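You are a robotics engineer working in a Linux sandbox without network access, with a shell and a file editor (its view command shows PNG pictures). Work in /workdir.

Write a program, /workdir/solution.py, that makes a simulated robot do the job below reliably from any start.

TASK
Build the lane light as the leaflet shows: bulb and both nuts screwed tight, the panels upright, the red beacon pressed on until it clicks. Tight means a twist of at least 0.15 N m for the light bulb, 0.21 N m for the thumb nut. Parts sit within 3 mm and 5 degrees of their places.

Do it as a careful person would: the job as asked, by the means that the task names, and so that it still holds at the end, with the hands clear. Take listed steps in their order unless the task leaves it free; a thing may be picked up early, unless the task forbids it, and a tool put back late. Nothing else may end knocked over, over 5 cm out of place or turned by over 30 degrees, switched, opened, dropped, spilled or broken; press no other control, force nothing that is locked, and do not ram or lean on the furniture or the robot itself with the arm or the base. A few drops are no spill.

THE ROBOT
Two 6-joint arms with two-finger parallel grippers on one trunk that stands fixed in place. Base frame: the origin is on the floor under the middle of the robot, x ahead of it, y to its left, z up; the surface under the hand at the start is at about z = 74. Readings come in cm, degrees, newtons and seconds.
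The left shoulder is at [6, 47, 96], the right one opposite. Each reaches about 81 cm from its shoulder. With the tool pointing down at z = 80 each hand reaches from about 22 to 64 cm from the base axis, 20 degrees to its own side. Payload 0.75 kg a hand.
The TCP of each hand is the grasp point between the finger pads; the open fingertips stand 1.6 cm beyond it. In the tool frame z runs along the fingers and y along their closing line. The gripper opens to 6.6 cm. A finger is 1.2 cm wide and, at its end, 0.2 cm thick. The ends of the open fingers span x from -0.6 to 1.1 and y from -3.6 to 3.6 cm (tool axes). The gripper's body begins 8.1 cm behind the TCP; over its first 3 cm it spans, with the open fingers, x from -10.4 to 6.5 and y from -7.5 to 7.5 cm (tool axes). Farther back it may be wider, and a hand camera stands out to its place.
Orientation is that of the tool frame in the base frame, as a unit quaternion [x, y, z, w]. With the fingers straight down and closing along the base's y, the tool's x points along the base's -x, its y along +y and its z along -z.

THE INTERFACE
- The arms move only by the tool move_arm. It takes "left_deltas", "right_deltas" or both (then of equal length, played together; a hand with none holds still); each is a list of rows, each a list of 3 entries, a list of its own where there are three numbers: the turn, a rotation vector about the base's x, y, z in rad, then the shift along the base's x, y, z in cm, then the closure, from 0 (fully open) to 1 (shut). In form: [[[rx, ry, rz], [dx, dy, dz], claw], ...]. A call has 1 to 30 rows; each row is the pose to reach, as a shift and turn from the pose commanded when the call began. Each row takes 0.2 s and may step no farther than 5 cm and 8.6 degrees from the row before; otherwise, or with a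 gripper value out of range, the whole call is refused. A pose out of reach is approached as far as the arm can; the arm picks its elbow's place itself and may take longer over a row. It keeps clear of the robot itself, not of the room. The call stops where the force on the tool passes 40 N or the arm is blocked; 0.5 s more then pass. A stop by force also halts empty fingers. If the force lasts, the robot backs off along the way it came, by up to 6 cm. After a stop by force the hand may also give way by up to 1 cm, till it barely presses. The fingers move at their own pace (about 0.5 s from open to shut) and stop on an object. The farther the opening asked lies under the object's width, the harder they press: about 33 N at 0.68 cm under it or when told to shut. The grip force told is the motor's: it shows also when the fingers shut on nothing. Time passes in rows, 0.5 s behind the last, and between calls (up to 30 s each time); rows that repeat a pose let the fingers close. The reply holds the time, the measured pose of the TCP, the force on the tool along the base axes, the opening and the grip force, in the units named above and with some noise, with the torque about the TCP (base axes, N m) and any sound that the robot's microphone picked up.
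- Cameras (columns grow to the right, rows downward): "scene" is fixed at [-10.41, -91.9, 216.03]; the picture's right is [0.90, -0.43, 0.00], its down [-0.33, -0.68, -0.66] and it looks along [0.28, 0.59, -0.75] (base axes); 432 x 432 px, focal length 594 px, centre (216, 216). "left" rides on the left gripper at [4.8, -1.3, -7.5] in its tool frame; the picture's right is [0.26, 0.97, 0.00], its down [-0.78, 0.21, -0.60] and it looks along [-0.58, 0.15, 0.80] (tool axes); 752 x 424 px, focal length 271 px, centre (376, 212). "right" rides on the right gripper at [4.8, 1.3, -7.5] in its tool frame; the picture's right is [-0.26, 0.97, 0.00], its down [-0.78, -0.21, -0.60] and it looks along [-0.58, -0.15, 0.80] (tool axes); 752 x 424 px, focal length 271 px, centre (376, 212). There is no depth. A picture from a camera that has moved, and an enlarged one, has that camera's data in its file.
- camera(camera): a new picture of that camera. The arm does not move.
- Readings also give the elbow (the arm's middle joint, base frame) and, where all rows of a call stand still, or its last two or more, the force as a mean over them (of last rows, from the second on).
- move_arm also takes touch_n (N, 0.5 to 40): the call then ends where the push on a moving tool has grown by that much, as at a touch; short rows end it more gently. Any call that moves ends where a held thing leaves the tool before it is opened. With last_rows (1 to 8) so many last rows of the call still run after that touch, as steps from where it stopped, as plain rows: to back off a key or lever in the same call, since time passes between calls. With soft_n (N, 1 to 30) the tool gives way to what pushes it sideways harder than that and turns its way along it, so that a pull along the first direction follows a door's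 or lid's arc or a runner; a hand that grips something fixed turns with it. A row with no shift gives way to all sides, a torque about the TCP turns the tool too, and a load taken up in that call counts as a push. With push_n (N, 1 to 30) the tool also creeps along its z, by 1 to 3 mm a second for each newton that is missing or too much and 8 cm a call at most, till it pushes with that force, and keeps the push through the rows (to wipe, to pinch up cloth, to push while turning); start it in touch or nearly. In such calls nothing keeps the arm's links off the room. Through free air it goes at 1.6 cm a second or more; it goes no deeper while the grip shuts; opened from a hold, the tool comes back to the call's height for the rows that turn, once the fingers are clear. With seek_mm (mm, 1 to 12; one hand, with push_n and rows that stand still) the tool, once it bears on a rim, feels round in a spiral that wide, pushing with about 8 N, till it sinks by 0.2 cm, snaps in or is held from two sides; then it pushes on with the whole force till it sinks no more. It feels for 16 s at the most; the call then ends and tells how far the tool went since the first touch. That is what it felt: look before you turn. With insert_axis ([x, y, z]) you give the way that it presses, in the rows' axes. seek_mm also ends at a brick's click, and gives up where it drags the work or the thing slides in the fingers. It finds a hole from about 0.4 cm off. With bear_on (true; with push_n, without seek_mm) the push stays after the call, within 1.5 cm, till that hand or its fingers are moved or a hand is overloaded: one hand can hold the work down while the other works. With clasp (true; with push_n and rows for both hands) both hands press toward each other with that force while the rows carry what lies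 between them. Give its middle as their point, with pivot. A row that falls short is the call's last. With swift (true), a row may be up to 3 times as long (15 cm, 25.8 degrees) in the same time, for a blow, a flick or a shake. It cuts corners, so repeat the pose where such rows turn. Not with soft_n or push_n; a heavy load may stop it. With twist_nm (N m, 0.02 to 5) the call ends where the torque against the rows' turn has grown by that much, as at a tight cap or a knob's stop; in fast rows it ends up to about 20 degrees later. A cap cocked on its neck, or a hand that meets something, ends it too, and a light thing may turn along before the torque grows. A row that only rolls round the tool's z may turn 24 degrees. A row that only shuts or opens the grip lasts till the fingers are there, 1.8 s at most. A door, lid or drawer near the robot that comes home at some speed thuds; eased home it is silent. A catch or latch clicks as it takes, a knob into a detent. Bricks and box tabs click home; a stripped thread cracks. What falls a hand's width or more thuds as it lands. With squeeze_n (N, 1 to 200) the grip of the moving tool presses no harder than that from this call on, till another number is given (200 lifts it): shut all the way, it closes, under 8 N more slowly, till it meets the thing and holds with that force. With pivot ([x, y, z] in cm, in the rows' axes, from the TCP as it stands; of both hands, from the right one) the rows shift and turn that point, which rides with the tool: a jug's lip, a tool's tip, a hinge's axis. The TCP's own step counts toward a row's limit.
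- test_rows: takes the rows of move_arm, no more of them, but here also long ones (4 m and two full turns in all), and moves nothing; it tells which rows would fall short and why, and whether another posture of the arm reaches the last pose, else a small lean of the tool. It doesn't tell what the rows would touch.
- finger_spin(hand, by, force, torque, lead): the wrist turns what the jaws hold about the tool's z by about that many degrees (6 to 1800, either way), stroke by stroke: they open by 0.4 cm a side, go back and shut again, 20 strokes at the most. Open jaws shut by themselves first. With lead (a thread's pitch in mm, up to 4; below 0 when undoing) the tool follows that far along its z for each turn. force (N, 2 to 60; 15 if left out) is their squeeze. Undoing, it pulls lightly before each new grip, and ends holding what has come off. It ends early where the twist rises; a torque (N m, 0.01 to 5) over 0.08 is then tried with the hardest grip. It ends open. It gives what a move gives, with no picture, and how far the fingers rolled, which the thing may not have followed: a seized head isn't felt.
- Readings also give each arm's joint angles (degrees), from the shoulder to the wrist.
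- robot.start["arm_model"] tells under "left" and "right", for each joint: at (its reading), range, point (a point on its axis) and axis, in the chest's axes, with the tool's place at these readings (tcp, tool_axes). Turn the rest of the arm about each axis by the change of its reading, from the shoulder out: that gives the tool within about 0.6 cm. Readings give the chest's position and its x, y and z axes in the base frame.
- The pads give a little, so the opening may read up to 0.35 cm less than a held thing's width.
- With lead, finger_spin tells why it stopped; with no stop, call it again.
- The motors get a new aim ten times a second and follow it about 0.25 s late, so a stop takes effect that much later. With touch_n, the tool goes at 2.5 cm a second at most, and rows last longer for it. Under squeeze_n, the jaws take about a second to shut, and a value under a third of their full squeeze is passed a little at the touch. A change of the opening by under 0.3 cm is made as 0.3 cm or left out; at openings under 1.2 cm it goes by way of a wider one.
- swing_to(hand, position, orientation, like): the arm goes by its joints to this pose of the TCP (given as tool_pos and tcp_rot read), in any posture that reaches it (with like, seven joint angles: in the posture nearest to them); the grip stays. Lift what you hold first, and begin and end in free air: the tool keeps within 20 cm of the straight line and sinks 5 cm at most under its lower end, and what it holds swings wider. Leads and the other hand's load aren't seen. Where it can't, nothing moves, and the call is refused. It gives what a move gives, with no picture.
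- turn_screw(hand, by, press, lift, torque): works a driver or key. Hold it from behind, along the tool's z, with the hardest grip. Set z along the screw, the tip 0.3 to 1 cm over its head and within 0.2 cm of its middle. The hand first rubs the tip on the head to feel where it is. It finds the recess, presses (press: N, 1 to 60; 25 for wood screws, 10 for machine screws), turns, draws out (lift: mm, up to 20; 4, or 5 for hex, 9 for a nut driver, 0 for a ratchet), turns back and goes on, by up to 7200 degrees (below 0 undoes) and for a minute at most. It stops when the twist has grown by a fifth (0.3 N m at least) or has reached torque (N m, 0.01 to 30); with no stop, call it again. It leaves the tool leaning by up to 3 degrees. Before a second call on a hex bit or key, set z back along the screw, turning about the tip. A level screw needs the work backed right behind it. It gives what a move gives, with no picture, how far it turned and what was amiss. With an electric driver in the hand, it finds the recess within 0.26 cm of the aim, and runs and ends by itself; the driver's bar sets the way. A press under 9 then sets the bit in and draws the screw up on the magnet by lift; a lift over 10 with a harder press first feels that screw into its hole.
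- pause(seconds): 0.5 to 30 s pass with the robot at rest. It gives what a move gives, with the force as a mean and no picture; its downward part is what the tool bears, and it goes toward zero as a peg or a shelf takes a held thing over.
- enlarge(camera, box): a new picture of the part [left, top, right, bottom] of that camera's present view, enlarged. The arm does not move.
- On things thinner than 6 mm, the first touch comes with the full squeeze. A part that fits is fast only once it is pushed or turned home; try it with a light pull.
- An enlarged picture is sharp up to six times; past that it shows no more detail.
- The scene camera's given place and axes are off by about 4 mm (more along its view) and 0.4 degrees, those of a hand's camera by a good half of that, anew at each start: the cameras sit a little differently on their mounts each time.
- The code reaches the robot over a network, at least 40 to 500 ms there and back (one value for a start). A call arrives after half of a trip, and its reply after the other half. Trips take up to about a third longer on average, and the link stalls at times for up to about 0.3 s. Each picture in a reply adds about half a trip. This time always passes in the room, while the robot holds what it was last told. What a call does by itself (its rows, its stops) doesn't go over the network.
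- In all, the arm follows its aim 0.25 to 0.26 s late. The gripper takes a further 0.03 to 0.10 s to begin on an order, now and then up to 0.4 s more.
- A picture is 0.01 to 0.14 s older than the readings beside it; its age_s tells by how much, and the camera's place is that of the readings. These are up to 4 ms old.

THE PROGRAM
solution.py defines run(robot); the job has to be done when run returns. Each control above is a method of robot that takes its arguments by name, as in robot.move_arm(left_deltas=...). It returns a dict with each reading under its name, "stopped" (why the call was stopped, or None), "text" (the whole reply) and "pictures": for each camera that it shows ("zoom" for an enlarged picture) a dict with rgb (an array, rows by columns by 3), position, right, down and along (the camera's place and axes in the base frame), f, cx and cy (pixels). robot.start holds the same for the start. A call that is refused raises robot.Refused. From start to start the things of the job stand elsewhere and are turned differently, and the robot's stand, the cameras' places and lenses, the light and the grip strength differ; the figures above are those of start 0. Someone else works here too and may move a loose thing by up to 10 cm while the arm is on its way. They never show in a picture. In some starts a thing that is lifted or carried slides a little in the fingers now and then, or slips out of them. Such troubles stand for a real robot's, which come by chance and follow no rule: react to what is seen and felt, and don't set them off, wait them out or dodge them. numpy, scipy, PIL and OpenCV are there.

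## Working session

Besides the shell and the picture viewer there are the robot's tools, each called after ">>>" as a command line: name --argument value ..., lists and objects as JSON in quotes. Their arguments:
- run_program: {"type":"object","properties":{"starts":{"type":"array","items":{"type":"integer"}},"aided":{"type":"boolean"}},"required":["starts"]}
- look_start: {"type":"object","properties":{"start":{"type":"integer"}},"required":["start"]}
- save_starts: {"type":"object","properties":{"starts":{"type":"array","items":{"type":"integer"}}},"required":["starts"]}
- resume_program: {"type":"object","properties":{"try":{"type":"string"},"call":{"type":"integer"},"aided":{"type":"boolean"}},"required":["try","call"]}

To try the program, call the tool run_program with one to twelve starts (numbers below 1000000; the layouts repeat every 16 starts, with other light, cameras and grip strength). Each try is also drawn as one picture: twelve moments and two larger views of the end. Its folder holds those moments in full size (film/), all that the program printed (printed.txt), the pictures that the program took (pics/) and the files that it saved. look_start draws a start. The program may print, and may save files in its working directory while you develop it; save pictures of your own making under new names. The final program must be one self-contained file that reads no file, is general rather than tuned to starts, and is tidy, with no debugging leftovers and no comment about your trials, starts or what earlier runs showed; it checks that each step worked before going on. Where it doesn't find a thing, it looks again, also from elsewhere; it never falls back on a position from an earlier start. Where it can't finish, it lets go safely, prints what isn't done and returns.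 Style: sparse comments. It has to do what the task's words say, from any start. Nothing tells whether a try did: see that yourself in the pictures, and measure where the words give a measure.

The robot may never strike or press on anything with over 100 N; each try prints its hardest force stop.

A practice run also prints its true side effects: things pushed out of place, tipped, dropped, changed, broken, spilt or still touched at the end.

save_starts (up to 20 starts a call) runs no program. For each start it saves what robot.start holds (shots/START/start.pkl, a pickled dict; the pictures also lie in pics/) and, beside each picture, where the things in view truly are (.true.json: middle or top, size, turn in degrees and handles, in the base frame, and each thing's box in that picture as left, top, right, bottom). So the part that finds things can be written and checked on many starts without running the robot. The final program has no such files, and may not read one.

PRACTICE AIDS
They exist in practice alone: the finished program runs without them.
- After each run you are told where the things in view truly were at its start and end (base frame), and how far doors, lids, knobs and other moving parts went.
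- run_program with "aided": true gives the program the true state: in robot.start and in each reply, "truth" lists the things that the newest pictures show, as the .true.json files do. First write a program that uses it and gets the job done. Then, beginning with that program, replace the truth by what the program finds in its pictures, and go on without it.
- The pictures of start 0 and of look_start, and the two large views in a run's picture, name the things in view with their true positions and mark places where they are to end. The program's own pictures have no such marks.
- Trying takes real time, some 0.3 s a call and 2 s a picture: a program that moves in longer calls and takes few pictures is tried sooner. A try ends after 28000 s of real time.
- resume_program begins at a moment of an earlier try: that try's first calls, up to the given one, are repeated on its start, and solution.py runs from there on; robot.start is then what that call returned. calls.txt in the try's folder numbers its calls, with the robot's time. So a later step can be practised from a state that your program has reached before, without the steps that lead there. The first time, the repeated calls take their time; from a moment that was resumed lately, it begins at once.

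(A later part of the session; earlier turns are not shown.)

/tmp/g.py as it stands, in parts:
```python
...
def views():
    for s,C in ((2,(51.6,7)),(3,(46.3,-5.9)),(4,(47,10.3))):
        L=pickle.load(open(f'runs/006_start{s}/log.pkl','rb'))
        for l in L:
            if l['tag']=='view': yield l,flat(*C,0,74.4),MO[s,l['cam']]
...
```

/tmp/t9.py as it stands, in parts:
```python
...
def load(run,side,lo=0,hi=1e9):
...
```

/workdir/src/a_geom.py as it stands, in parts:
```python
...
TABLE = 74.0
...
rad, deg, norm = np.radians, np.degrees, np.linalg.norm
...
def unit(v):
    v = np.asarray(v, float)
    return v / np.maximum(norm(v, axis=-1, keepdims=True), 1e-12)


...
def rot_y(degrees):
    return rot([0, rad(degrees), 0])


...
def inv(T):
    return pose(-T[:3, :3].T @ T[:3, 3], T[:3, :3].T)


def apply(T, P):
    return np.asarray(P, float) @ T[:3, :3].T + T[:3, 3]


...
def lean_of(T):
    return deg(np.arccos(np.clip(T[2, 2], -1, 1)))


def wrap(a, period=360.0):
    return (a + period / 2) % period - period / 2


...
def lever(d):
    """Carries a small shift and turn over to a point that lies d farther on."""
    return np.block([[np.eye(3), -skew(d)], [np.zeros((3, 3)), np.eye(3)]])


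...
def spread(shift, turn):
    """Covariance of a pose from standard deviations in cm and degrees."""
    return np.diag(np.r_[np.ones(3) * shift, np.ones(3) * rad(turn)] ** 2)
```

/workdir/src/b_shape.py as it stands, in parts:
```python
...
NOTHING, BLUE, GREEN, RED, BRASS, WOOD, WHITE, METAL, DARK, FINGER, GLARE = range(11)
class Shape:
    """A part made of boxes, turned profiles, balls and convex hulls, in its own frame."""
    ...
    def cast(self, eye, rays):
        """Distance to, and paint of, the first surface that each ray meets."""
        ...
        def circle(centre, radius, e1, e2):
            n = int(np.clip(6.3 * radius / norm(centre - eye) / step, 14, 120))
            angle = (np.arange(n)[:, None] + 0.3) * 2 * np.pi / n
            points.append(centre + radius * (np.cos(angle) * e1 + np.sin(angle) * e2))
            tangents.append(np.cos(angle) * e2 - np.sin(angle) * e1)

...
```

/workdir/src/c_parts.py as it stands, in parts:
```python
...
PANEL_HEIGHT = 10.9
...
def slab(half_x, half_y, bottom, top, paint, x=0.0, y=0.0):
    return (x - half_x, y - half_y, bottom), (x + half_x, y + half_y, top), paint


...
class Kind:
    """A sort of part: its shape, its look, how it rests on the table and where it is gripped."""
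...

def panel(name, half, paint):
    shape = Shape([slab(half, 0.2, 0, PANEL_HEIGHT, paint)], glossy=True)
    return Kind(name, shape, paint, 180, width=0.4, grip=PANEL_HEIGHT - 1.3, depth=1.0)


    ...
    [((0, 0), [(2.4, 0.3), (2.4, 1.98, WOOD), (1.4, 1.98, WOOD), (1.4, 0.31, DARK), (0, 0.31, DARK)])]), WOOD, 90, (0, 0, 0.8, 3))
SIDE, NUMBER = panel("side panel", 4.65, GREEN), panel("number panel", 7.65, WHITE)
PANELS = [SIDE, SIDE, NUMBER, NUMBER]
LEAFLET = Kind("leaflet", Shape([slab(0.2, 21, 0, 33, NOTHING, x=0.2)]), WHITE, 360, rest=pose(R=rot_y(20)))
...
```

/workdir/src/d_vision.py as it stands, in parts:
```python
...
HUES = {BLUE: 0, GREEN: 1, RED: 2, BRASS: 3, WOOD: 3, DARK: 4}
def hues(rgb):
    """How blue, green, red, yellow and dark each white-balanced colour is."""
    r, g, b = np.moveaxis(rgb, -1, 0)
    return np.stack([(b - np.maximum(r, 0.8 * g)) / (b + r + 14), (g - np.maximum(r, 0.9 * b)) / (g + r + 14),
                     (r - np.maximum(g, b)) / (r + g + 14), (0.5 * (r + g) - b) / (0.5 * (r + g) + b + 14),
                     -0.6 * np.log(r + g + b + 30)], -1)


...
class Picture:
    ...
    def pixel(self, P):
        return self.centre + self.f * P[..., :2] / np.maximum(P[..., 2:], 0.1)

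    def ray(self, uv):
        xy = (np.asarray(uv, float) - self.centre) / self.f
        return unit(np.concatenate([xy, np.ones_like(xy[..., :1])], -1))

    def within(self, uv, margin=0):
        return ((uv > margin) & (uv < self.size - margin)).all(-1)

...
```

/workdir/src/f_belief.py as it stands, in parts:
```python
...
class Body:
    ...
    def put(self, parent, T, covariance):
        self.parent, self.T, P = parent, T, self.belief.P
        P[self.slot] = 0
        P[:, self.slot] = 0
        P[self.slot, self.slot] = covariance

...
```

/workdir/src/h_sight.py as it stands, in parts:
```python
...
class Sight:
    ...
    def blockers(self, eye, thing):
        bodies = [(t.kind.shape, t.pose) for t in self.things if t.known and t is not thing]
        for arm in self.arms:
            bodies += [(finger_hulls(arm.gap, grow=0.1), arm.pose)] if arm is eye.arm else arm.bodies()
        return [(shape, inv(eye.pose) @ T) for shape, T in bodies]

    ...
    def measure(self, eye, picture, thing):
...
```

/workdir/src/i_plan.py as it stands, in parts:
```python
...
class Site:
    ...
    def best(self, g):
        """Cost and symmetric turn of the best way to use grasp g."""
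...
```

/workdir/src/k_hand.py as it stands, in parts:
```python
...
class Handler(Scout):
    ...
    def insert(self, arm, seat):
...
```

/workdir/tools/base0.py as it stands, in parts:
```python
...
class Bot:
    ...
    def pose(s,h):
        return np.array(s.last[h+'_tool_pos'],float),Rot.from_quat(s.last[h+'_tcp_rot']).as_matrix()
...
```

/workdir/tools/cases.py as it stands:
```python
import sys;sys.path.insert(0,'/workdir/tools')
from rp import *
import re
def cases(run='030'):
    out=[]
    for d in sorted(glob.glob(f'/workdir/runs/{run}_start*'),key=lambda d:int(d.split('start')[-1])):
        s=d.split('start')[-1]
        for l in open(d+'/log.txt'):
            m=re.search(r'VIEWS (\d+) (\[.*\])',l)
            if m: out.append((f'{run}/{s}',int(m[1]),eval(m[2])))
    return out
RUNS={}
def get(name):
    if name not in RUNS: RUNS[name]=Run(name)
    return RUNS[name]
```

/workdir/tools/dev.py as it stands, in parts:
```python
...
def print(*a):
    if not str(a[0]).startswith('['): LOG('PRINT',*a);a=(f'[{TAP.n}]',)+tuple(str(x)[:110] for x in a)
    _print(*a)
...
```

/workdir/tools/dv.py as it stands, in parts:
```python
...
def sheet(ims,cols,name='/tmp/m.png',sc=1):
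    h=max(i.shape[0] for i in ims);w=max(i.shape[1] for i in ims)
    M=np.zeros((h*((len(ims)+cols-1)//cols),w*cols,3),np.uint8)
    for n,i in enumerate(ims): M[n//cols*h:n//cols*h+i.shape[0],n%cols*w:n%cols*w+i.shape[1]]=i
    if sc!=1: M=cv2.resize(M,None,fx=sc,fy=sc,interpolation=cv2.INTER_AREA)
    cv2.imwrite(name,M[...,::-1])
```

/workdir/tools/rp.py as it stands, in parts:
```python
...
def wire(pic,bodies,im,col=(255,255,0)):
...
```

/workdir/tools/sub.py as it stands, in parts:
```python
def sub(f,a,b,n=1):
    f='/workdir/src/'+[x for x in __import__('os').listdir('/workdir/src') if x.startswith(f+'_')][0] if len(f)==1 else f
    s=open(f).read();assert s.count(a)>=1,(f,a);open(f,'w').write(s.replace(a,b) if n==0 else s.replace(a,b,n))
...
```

View /tmp/m.png

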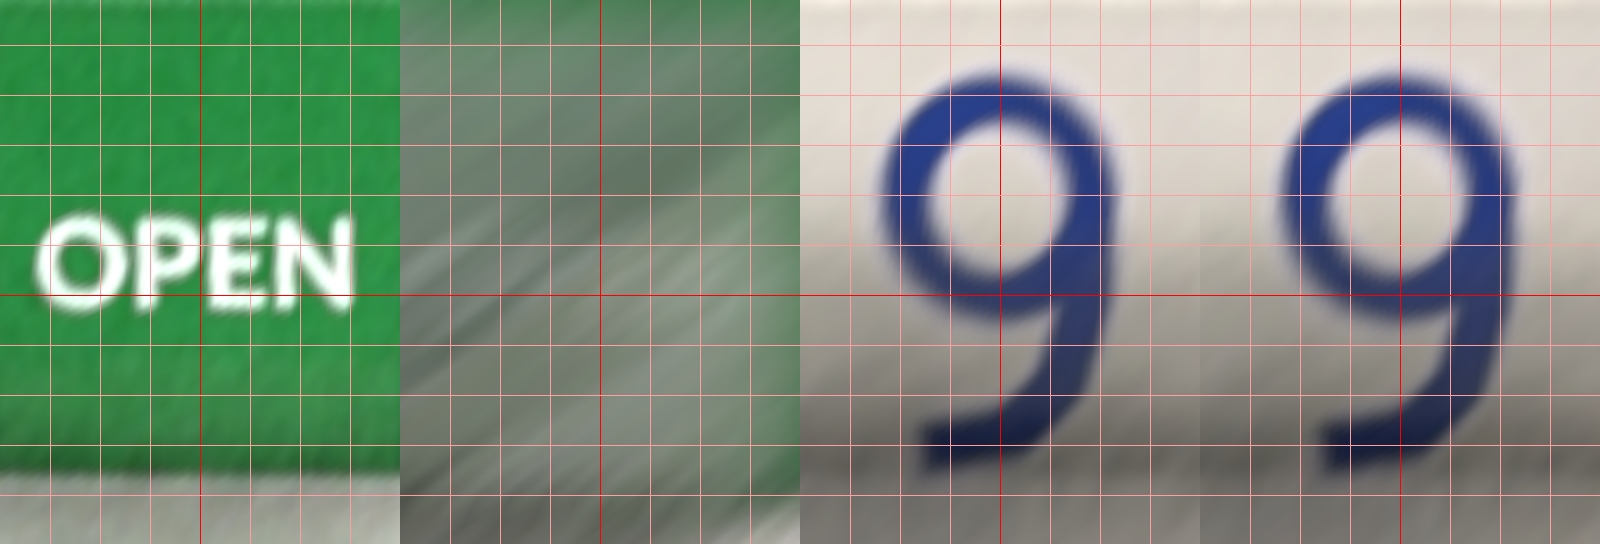

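```bash
cd /workdir && cat tools/sub.py tools/build.py && python3 - <<'E'
import sys;sys.path.insert(0,'/workdir/tools')
from sub import *
sub('c','''def panel(name, half, paint):
    shape = Shape([slab(half, 0.2, 0, PANEL_HEIGHT, paint)], glossy=True)
    return Kind(name, shape, paint, 180, width=0.4, grip=PANEL_HEIGHT - 1.3, depth=1.0)
''','''class Panel(Kind):
    """A panel with the same print, given by its strokes, on both faces. `tint` is the colour of either the print or its ground."""

    def __init__(self, name, half, paint, tint, strokes):
        shape = Shape([slab(half, 0.2, 0, PANEL_HEIGHT, paint)], glossy=True)
        super().__init__(name, shape, paint, 180, width=0.4, grip=PANEL_HEIGHT - 1.3, depth=1.0)
        ink = np.vstack([np.linspace(a, b, int(norm(np.subtract(a, b)) / 0.5) + 2)[1:] for s in strokes for a, b in zip(s, s[1:])])
        ground = np.array(list(itertools.product(np.linspace(0.3 - half, half - 0.3, 8), np.linspace(0.3, PANEL_HEIGHT - 0.3, 8))))
        ground = ground[norm(ground[:, None] - ink, axis=2).min(1) > 0.9]
        self.tint, self.face = tint, np.insert(np.vstack([ink, ground]), 1, -0.2, axis=1)
        self.inked = np.arange(len(self.face)) < len(ink)


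def ring(x, z, r):
    return [(x + r * np.cos(a), z + r * np.sin(a)) for a in np.linspace(0, 2 * np.pi, 14)]
''')
sub('c','''SIDE, NUMBER = panel("side panel", 4.65, GREEN), panel("number panel", 7.65, WHITE)
''','''SIDE = Panel("side panel", 4.65, GREEN, GREEN, [
    ring(-2.3, 5.6, 0.76), [(-1.05, 4.7), (-1.05, 6.4), (-0.4, 6.35), (-0.1, 5.95), (-0.4, 5.5), (-0.8, 5.45)],
    [(1.3, 6.4), (0.42, 6.4), (0.42, 4.85), (1.25, 4.85)], [(0.42, 5.65), (1.15, 5.65)], [(1.8, 4.7), (1.8, 6.4), (3, 4.85), (3, 6.4)]])
NUMBER = Panel("number panel", 7.65, WHITE, BLUE, [ring(0, 6.95, 1.95), [(1.85, 6), (1.7, 4.9), (1.3, 3.2), (0.3, 2.2), (-1.2, 1.9)]])
''')
E
cat > /tmp/hunt.py <<'E'
class View:
    """Where a picture shows a panel's colour that the known things do not account for."""

    def __init__(self, picture, camera, kind, others):
        self.picture, self.camera, self.kind = picture, camera, kind
        size = picture.size // 4
        rays = picture.ray(4 * np.stack(np.meshgrid(*map(np.arange, size)), -1).reshape(-1, 2) + 2)
        depth, paint, owner = cast(others, rays)
        expected = paint == kind.tint
        for n, (shape, T) in enumerate(others):
            if shape is NUMBER.shape is kind.shape:
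                ink = apply(T, kind.face[kind.inked] * self.mirror(T))
                expected[owner == n] = norm((rays * depth[:, None])[owner == n, None] - ink, axis=2).min(1, initial=9) < 1.2
            elif shape in (LEAFLET.shape, kind.shape):
                expected[owner == n] = True
        full = lambda a: cv2.resize(a.reshape(size[::-1]).astype(np.float32), picture.size.tolist(), interpolation=cv2.INTER_NEAREST)
        self.depth, self.expected = full(depth), cv2.dilate(full(expected), np.ones((5, 5)))
        self.tone = np.clip((hues(picture.rgb)[..., HUES[kind.tint]] - 0.04) / 0.2, 0, 1)
        self.new = (self.tone > 0.6) & (self.expected == 0)
        self.gap = cv2.distanceTransform(np.uint8(~self.new), cv2.DIST_L2, 3)

    @staticmethod
    def mirror(T):
        """Takes the print over to the face that the camera sees."""
        side = np.sign((T[..., :3, 1] * T[..., :3, 3]).sum(-1))[..., None, None]
        return np.where([True, True, False], side, 1)

    def score(self, poses, slack):
        """How much better the picture is explained with the panel at each pose, give or take `slack` cm."""
        kind, T = self.kind, inv(self.camera) @ poses
        P = (kind.face * self.mirror(T)) @ T[:, :3, :3].transpose(0, 2, 1) + T[:, None, :3, 3]
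        uv, far = self.picture.pixel(P), norm(P, axis=2)
        at = tuple(np.clip(uv, 0, self.picture.size - 1).astype(int).transpose(2, 0, 1)[::-1])
        seen = self.picture.within(uv) & (far < self.depth[at] + 0.3)
        tone, expected = self.tone[at], self.expected[at]
        near = np.maximum(tone, 1 - self.gap[at] * far / (self.picture.f * slack))
        coloured = kind.inked != (kind.tint == kind.paint)
        gain = np.where(coloured, np.where(expected, 0.6 * tone - 0.5, 2 * near - 1), (0.6 * kind.inked - tone) * 0.5 / (1 + 2 * slack))
        return (gain * seen).mean(1) * np.clip(np.abs((unit(P.mean(1)) * T[:, :3, 1]).sum(1)) - 0.1, 0, 0.6)


def hunt(views, last):
    """The pose of a panel that explains these views best."""
    rng, middle, poses = np.random.default_rng(0), views[0].kind.shape.middle, []
    for view in views:
        pixels, n = np.argwhere(view.new)[:, ::-1], 1500
        if len(pixels):
            rays = view.picture.ray(rng.choice(pixels, n)) @ view.camera[:3, :3].T
            T = np.tile(pose(), (n, 1, 1))
            T[:, :3, 3] = view.camera[:3, 3] + rays * ((TABLE + rng.uniform(0, 9, n) - view.camera[2, 3]) / rays[:, 2])[:, None]
            T[:, :3, :3] = last[:3, :3] @ Rotation.from_euler("ZXY", rng.normal(0, [0.2, 1, 0.2], (n, 3)) * rng.choice([1, 9], (n, 1))).as_matrix()
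            poses.append(T)
    poses = np.vstack([*poses, [last @ pose(middle)]])

    def score(poses, slack):
        poses = poses @ pose(-middle)
        sunk = np.maximum(TABLE - 0.2 - (poses[:, 2, :3] @ views[0].kind.shape.corners.T + poses[:, 2, 3:]).min(1), 0)
        return sum(view.score(poses, slack) for view in views) - 0.1 * sunk

    poses = poses[np.argsort(-score(poses, 2.5))]
    for slack in np.geomspace(2.5, 0.1, 40):
        brood = np.repeat(poses[:int(10 + 40 * slack), None], 12, axis=1)
        steps = rng.normal(0, 0.35 * slack + 0.04, (len(brood), 12, 6)) * np.linspace(0, 1, 12)[:, None]
        brood[..., :3, 3] += steps[..., :3]
        brood[..., :3, :3] = Rotation.from_rotvec(0.3 * steps[..., 3:].reshape(-1, 3)).as_matrix().reshape(-1, 12, 3, 3) @ brood[..., :3, :3]
        brood[:, -1] = brood[:, 0] @ pose(R=rot_y(90 * rng.integers(1, 4)))
        scores = score(brood.reshape(-1, 4, 4), slack).reshape(-1, 12)
        poses = brood[np.arange(len(brood)), scores.argmax(1)][np.argsort(-scores.max(1))]
    return poses[0] @ pose(-middle)
E
cat > /tmp/a.py <<'E'
import sys;sys.path.insert(0,'/workdir/tools')
from cases import *
exec(open('/tmp/hunt.py').read())
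ims=[];found={}
for name,k,ns in cases():
    if k<8: continue
    R=get(name);views=[];t0=time.time()
    for n in ns:
        j,eye,p=R.at(n);th=j.things[k]
        for (nm,kk),T in found.items():
            if nm==name: j.things[kk].parent=None;j.things[kk].T=T;j.things[kk].known=True
        views.append(View(p,eye.pose,th.kind,j.blockers(eye,th)))
    t1=time.time();T=hunt(views,th.pose);found[name,k]=T;c=apply(T,th.kind.shape.middle)
    tr=[t for n in ns for t in R.calls[n][3]['truth'] if t['name']==th.kind.name];tr=min(tr,key=lambda t:norm(t['centre']-c))
    print(name,k,c,'err',c-tr['centre'],'lean %.0f/%s'%(lean_of(T),tr['tilt']),'yaw %.0f'%wrap(deg(np.arctan2(T[1,0],T[0,0]))-tr['yaw'],180),np.array([v.score(T[None],.1)[0] for v in views]),'%.1f %.1f'%(t1-t0,time.time()-t1))
    v=views[2];im=np.clip(v.picture.rgb*1.2,0,255).astype(np.uint8).copy();C=inv(v.camera)@T
    wire(v.picture,[(th.kind.shape,C)],im)
    for uv in v.picture.pixel(apply(C,th.kind.face[th.kind.inked]*v.mirror(C))): cv2.circle(im,tuple(uv.astype(int).tolist()),1,(255,0,0),-1)
    im=im[:300,150:600].copy();cv2.putText(im,f'{name} {k}',(4,20),0,.7,(255,0,255),2);ims.append(im)
sheet(ims,5,sc=.8);pickle.dump(found,open('/tmp/found.pkl','wb'))
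E
python3 /tmp/a.py
```

```text
def sub(f,a,b,n=1):
    f='/workdir/src/'+[x for x in __import__('os').listdir('/workdir/src') if x.startswith(f+'_')][0] if len(f)==1 else f
    s=open(f).read();assert s.count(a)>=1,(f,a);open(f,'w').write(s.replace(a,b) if n==0 else s.replace(a,b,n))
def cut(f,a,b,new):
    """replace from the start of a up to (not including) b"""
    f='/workdir/src/'+[x for x in __import__('os').listdir('/workdir/src') if x.startswith(f+'_')][0] if len(f)==1 else f
    s=open(f).read();i=s.index(a);k=s.index(b,i) if b else len(s);open(f,'w').write(s[:i]+new+s[k:])
import re,sys,glob
out=[]
for f in sys.argv[1:]:
    s=open(f).read()
    s=re.sub(r'^from [a-z]_\w+ import \*\n+','',s,flags=re.M)
    out.append(s.strip('\n')+'\n')
open('/workdir/solution.py','w').write('\n\n'.join(out))
030/0 10 [45.9  40.72 79.64] err [ 0.7  -0.38 -0.06] lean 52/48 yaw -8 [0.26 0.22 0.2  0.22] 0.6 2.0
030/0 8 [30.81 34.97 75.22] err [ 0.61 -0.33 -0.18] lean 99/102 yaw -1 [0.17 0.38 0.39 0.38] 0.5 1.9
030/2 10 [59.89 32.08 80.35] err [-0.31  0.28 -0.05] lean 26/26 yaw 4 [ 0.08 -0.    0.   -0.  ] 0.5 1.8
030/2 8 [50.49 26.9  75.52] err [-0.21  0.2  -0.28] lean 99/102 yaw -1 [ 0.2  -0.01  0.39  0.38] 0.4 1.5
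030/3 10 [56.37 21.05 80.12] err [-0.13  0.25  0.02] lean 35/42 yaw 7 [0.18 0.21 0.1  0.22] 0.3 1.8
030/3 9 [47.99 27.3  82.58] err [-0.31  0.1   1.28] lean 167/13 yaw -1 [0.   0.   0.02 0.  ] 0.5 1.8
030/4 10 [42.63 -1.21 76.58] err [ -1.77 -35.91  -3.92] lean 86/35 yaw -75 [0.   0.07 0.   0.07] 0.4 1.8
030/4 9 [45.86 25.64 75.93] err [ 0.16  0.24 -0.07] lean 108/110 yaw -0 [0.32 0.29 0.24 0.29] 0.5 2.1
030/5 10 [21.47 32.45 82.12] err [-21.63  -9.95   1.02] lean 30/34 yaw -68 [-0.    0.25  0.    0.25] 0.5 1.6
030/7 10 [44.85 46.47 79.16] err [ 0.55 -0.43  0.16] lean 59/58 yaw -6 [0.25 0.22 0.2  0.22] 0.4 1.7
030/7 8 [32.68 51.77 75.58] err [ 0.58 -0.63  0.08] lean 104/104 yaw 0 [0.38 0.37 0.39 0.37] 0.4 2.0
030/8 11 [49.03 28.9  76.48] err [0.23 0.3  0.28] lean 89/90 yaw 3 [0.26 0.21 0.26 0.21] 0.5 1.9
030/8 9 [37.66 36.68 80.08] err [ 0.46 -0.62 -0.92] lean 25/25 yaw -1 [-0.    0.01 -0.    0.01] 0.5 1.8
030/9 10 [50.64 39.17 80.38] err [-0.56 -0.33  0.38] lean 44/43 yaw -6 [0.07 0.26 0.04 0.25] 0.4 1.3
030/9 8 [43.22 40.87 80.58] err [-0.28 -0.03  0.68] lean 173/5 yaw -2 [0.15 0.01 0.09 0.  ] 0.4 1.3
030/10 11 [60.63 34.3  80.73] err [-0.07  0.6   0.33] lean 36/37 yaw 2 [0.01 0.01 0.   0.01] 0.3 1.3
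030/10 9 [55.79 34.03 76.02] err [ 3.99 -0.27 -4.28] lean 111/39 yaw -1 [0.13 0.12 0.03 0.08] 0.3 1.3Traceback (most recent call last):
  File "/tmp/a.py", line 14, in <module>
    tr=[t for n in ns for t in R.calls[n][3]['truth'] if t['name']==th.kind.name];tr=min(tr,key=lambda t:norm(t['centre']-c))
                                                                                     ~~~^^^^^^^^^^^^^^^^^^^^^^^^^^^^^^^^^^^^^
ValueError: min() iterable argument is empty
```

View /tmp/m.png

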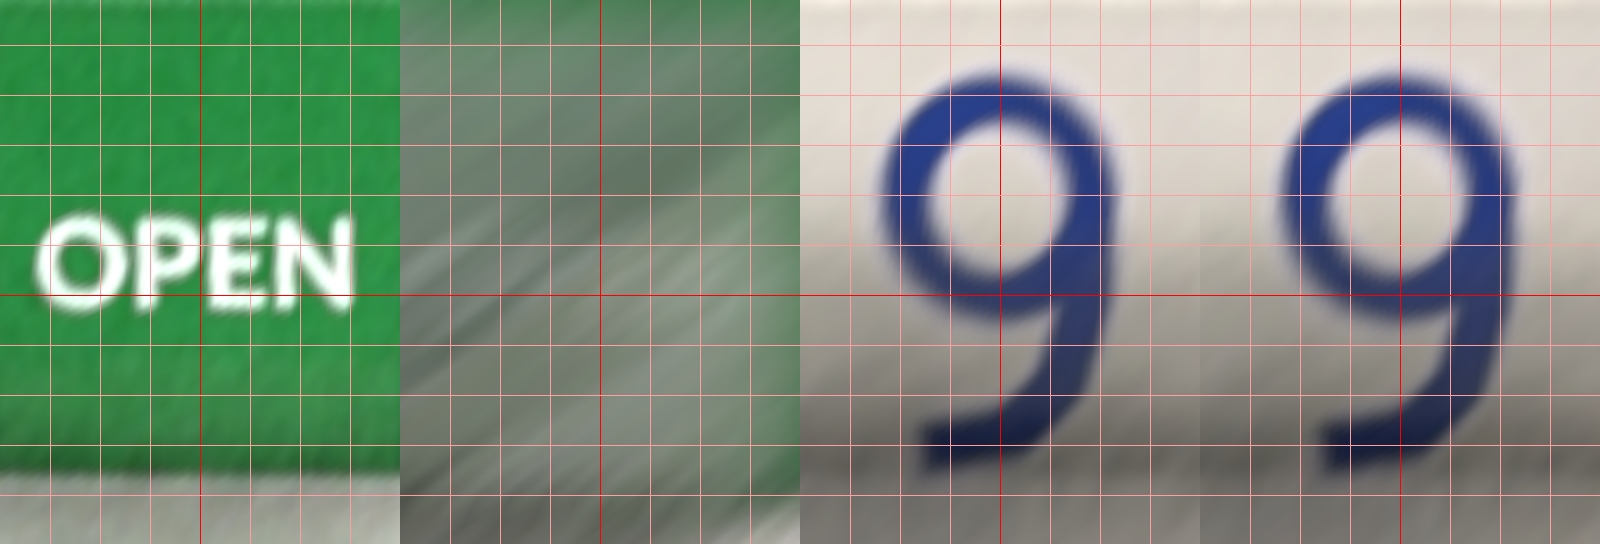

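```bash
cd /workdir && python3 - <<'E'
import sys;sys.path.insert(0,'/workdir/tools')
from sub import *
f='/tmp/hunt.py'
sub(f,"(0.6 * kind.inked - tone) * 0.5 / (1 + 2 * slack))","np.where(kind.inked, 0.3 - 0.5 * tone, -3 * tone) / (1 + 3 * slack))")
sub(f,"        return sum(view.score(poses, slack) for view in views) - 0.1 * sunk","        return sum(view.score(poses, slack) for view in views) - 0.1 * sunk + 0.015 * poses[:, 2, 2]")
sub('/tmp/a.py',"    if k<8: continue\n","    if k<8 or name=='030/13': continue\n")
sub('/tmp/a.py',"    t1=time.time();T=hunt(views,th.pose);found[name,k]=T;c=apply(T,th.kind.shape.middle)\n","""    t1=time.time();T=hunt(views,th.pose)
    L=lever(-T[:3,:3]@th.kind.shape.middle);j,eye,p=R.at(ns[2]);th=j.things[k];th.put(None,T,L@spread(.4,5)@L.T)
    for (nm,kk),TT in found.items():
        if nm==name: j.things[kk].parent=None;j.things[kk].T=TT;j.things[kk].known=True
    fs=[j.measure(eye,p,th),j.measure(j.scene,views[3].picture,th)];T=th.pose;print([f'{f.count}/{f.shown}' for f in fs],end=' ')
    found[name,k]=T;c=apply(T,th.kind.shape.middle)
""")
E
python3 /tmp/a.py
```

```text
['30/30', '45/45'] 030/0 10 [45.78 40.83 79.71] err [ 0.58 -0.27  0.01] lean 47/48 yaw -1 [0.25 0.21 0.19 0.21] 0.4 1.5
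['73/75', '67/69'] 030/0 8 [30.65 34.9  75.43] err [ 0.45 -0.4   0.03] lean 102/102 yaw 0 [0.11 0.37 0.38 0.38] 0.4 1.6
['32/34', '51/55'] 030/2 10 [60.15 32.   80.14] err [-0.05  0.2  -0.26] lean 26/26 yaw 1 [ 0.03 -0.    0.   -0.  ] 0.4 1.6
['60/64', '68/71'] 030/2 8 [50.34 26.92 75.92] err [-0.36  0.22  0.12] lean 102/102 yaw 1 [ 0.14 -0.02  0.38  0.38] 0.3 1.6
['30/30', '82/86'] 030/3 10 [56.38 21.15 79.8 ] err [ 0.18  0.15 -0.1 ] lean 45/46 yaw 0 [0.15 0.15 0.1  0.21] 0.3 1.4
['20/21', '25/38'] 030/3 9 [48.39 27.4  80.95] err [ 0.09  0.2  -0.35] lean 11/13 yaw -1 [ 0. -0.  0. -0.] 0.3 1.7
['0/0', '1/7'] 030/4 10 [43.6  -0.42 75.13] err [ -7.1  -34.42  -4.77] lean 80/3 yaw -78 [0.   0.07 0.   0.07] 0.3 1.4
['29/30', '58/61'] 030/4 9 [45.75 25.58 76.04] err [0.05 0.18 0.04] lean 110/110 yaw -0 [0.29 0.29 0.23 0.29] 0.4 2.3
['9/21', '11/75'] 030/5 10 [21.52 32.63 83.29] err [-21.58  -9.77   2.19] lean 38/34 yaw -71 [-0.    0.21  0.    0.21] 0.5 2.4
['29/31', '42/45'] 030/7 10 [44.85 46.37 79.11] err [ 0.55 -0.53  0.11] lean 60/58 yaw -2 [0.25 0.19 0.21 0.19] 0.4 2.3
['49/49', '57/65'] 030/7 8 [32.73 51.83 75.61] err [ 0.63 -0.57  0.11] lean 104/104 yaw -0 [0.38 0.36 0.38 0.36] 0.5 1.9
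['51/51', '64/68'] 030/8 11 [49.18 28.68 76.34] err [0.38 0.08 0.14] lean 88/90 yaw -0 [0.26 0.21 0.26 0.2 ] 0.4 2.1
['5/12', '29/42'] 030/8 9 [37.61 37.05 80.2 ] err [ 0.41 -0.25 -0.8 ] lean 29/25 yaw -1 [-0.  0. -0.  0.] 0.5 3.0
['41/43', '44/47'] 030/9 10 [50.71 39.25 80.17] err [-0.49 -0.25  0.17] lean 43/43 yaw -0 [0.07 0.23 0.03 0.23] 0.4 1.9
['23/23', '44/50'] 030/9 8 [43.14 40.67 80.05] err [-0.36 -0.23  0.15] lean 6/5 yaw -0 [ 0.15 -0.    0.1  -0.  ] 0.4 2.2
['1/9', '15/35'] 030/10 11 [60.23 34.73 79.73] err [-0.47  1.03 -0.67] lean 43/37 yaw -26 [ 0.    0.02 -0.    0.02] 0.4 1.8
['0/0', '0/0'] 030/10 9 [55.7  34.73 76.23] err [ 3.9   0.43 -4.07] lean 68/39 yaw 7 [0.07 0.13 0.02 0.08] 0.3 1.5
```

View /tmp/m.png

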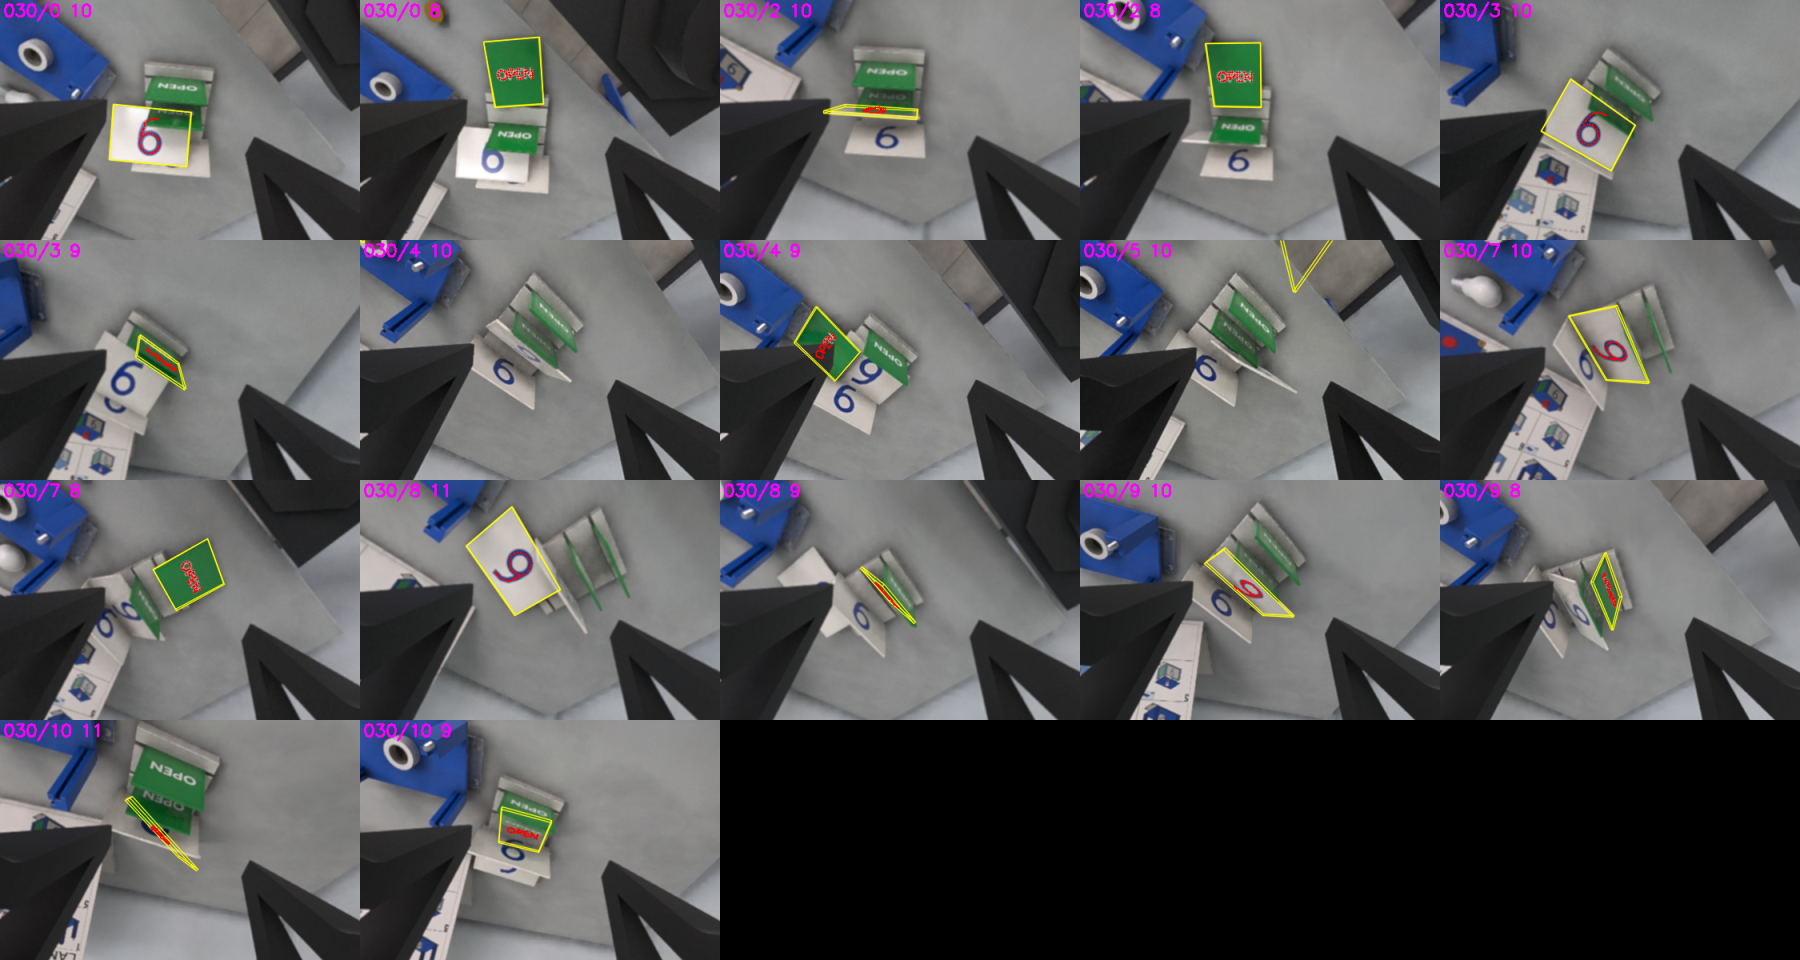

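```bash
cd /workdir && cat > /tmp/b.py <<'E'
import sys;sys.path.insert(0,'/workdir/tools')
from cases import *
exec(open('/tmp/hunt.py').read());found=pickle.load(open('/tmp/found.pkl','rb'));ims=[]
for name,k,ns in cases():
    if (name,k) in (('030/4',10),('030/5',10),('030/10',11),('030/10',9)):
        j,eye,p=get(name).at(ns[3]);th=j.things[k];v=View(p,eye.pose,th.kind,j.blockers(eye,th))
        im=np.clip(p.rgb*1.2,0,255).astype(np.uint8).copy();im[v.new]=(255,0,255);wire(p,[(th.kind.shape,inv(eye.pose)@found[name,k])],im);ims.append(im)
sheet(ims,4)
E
python3 /tmp/b.py
```

```text
(no output)
```

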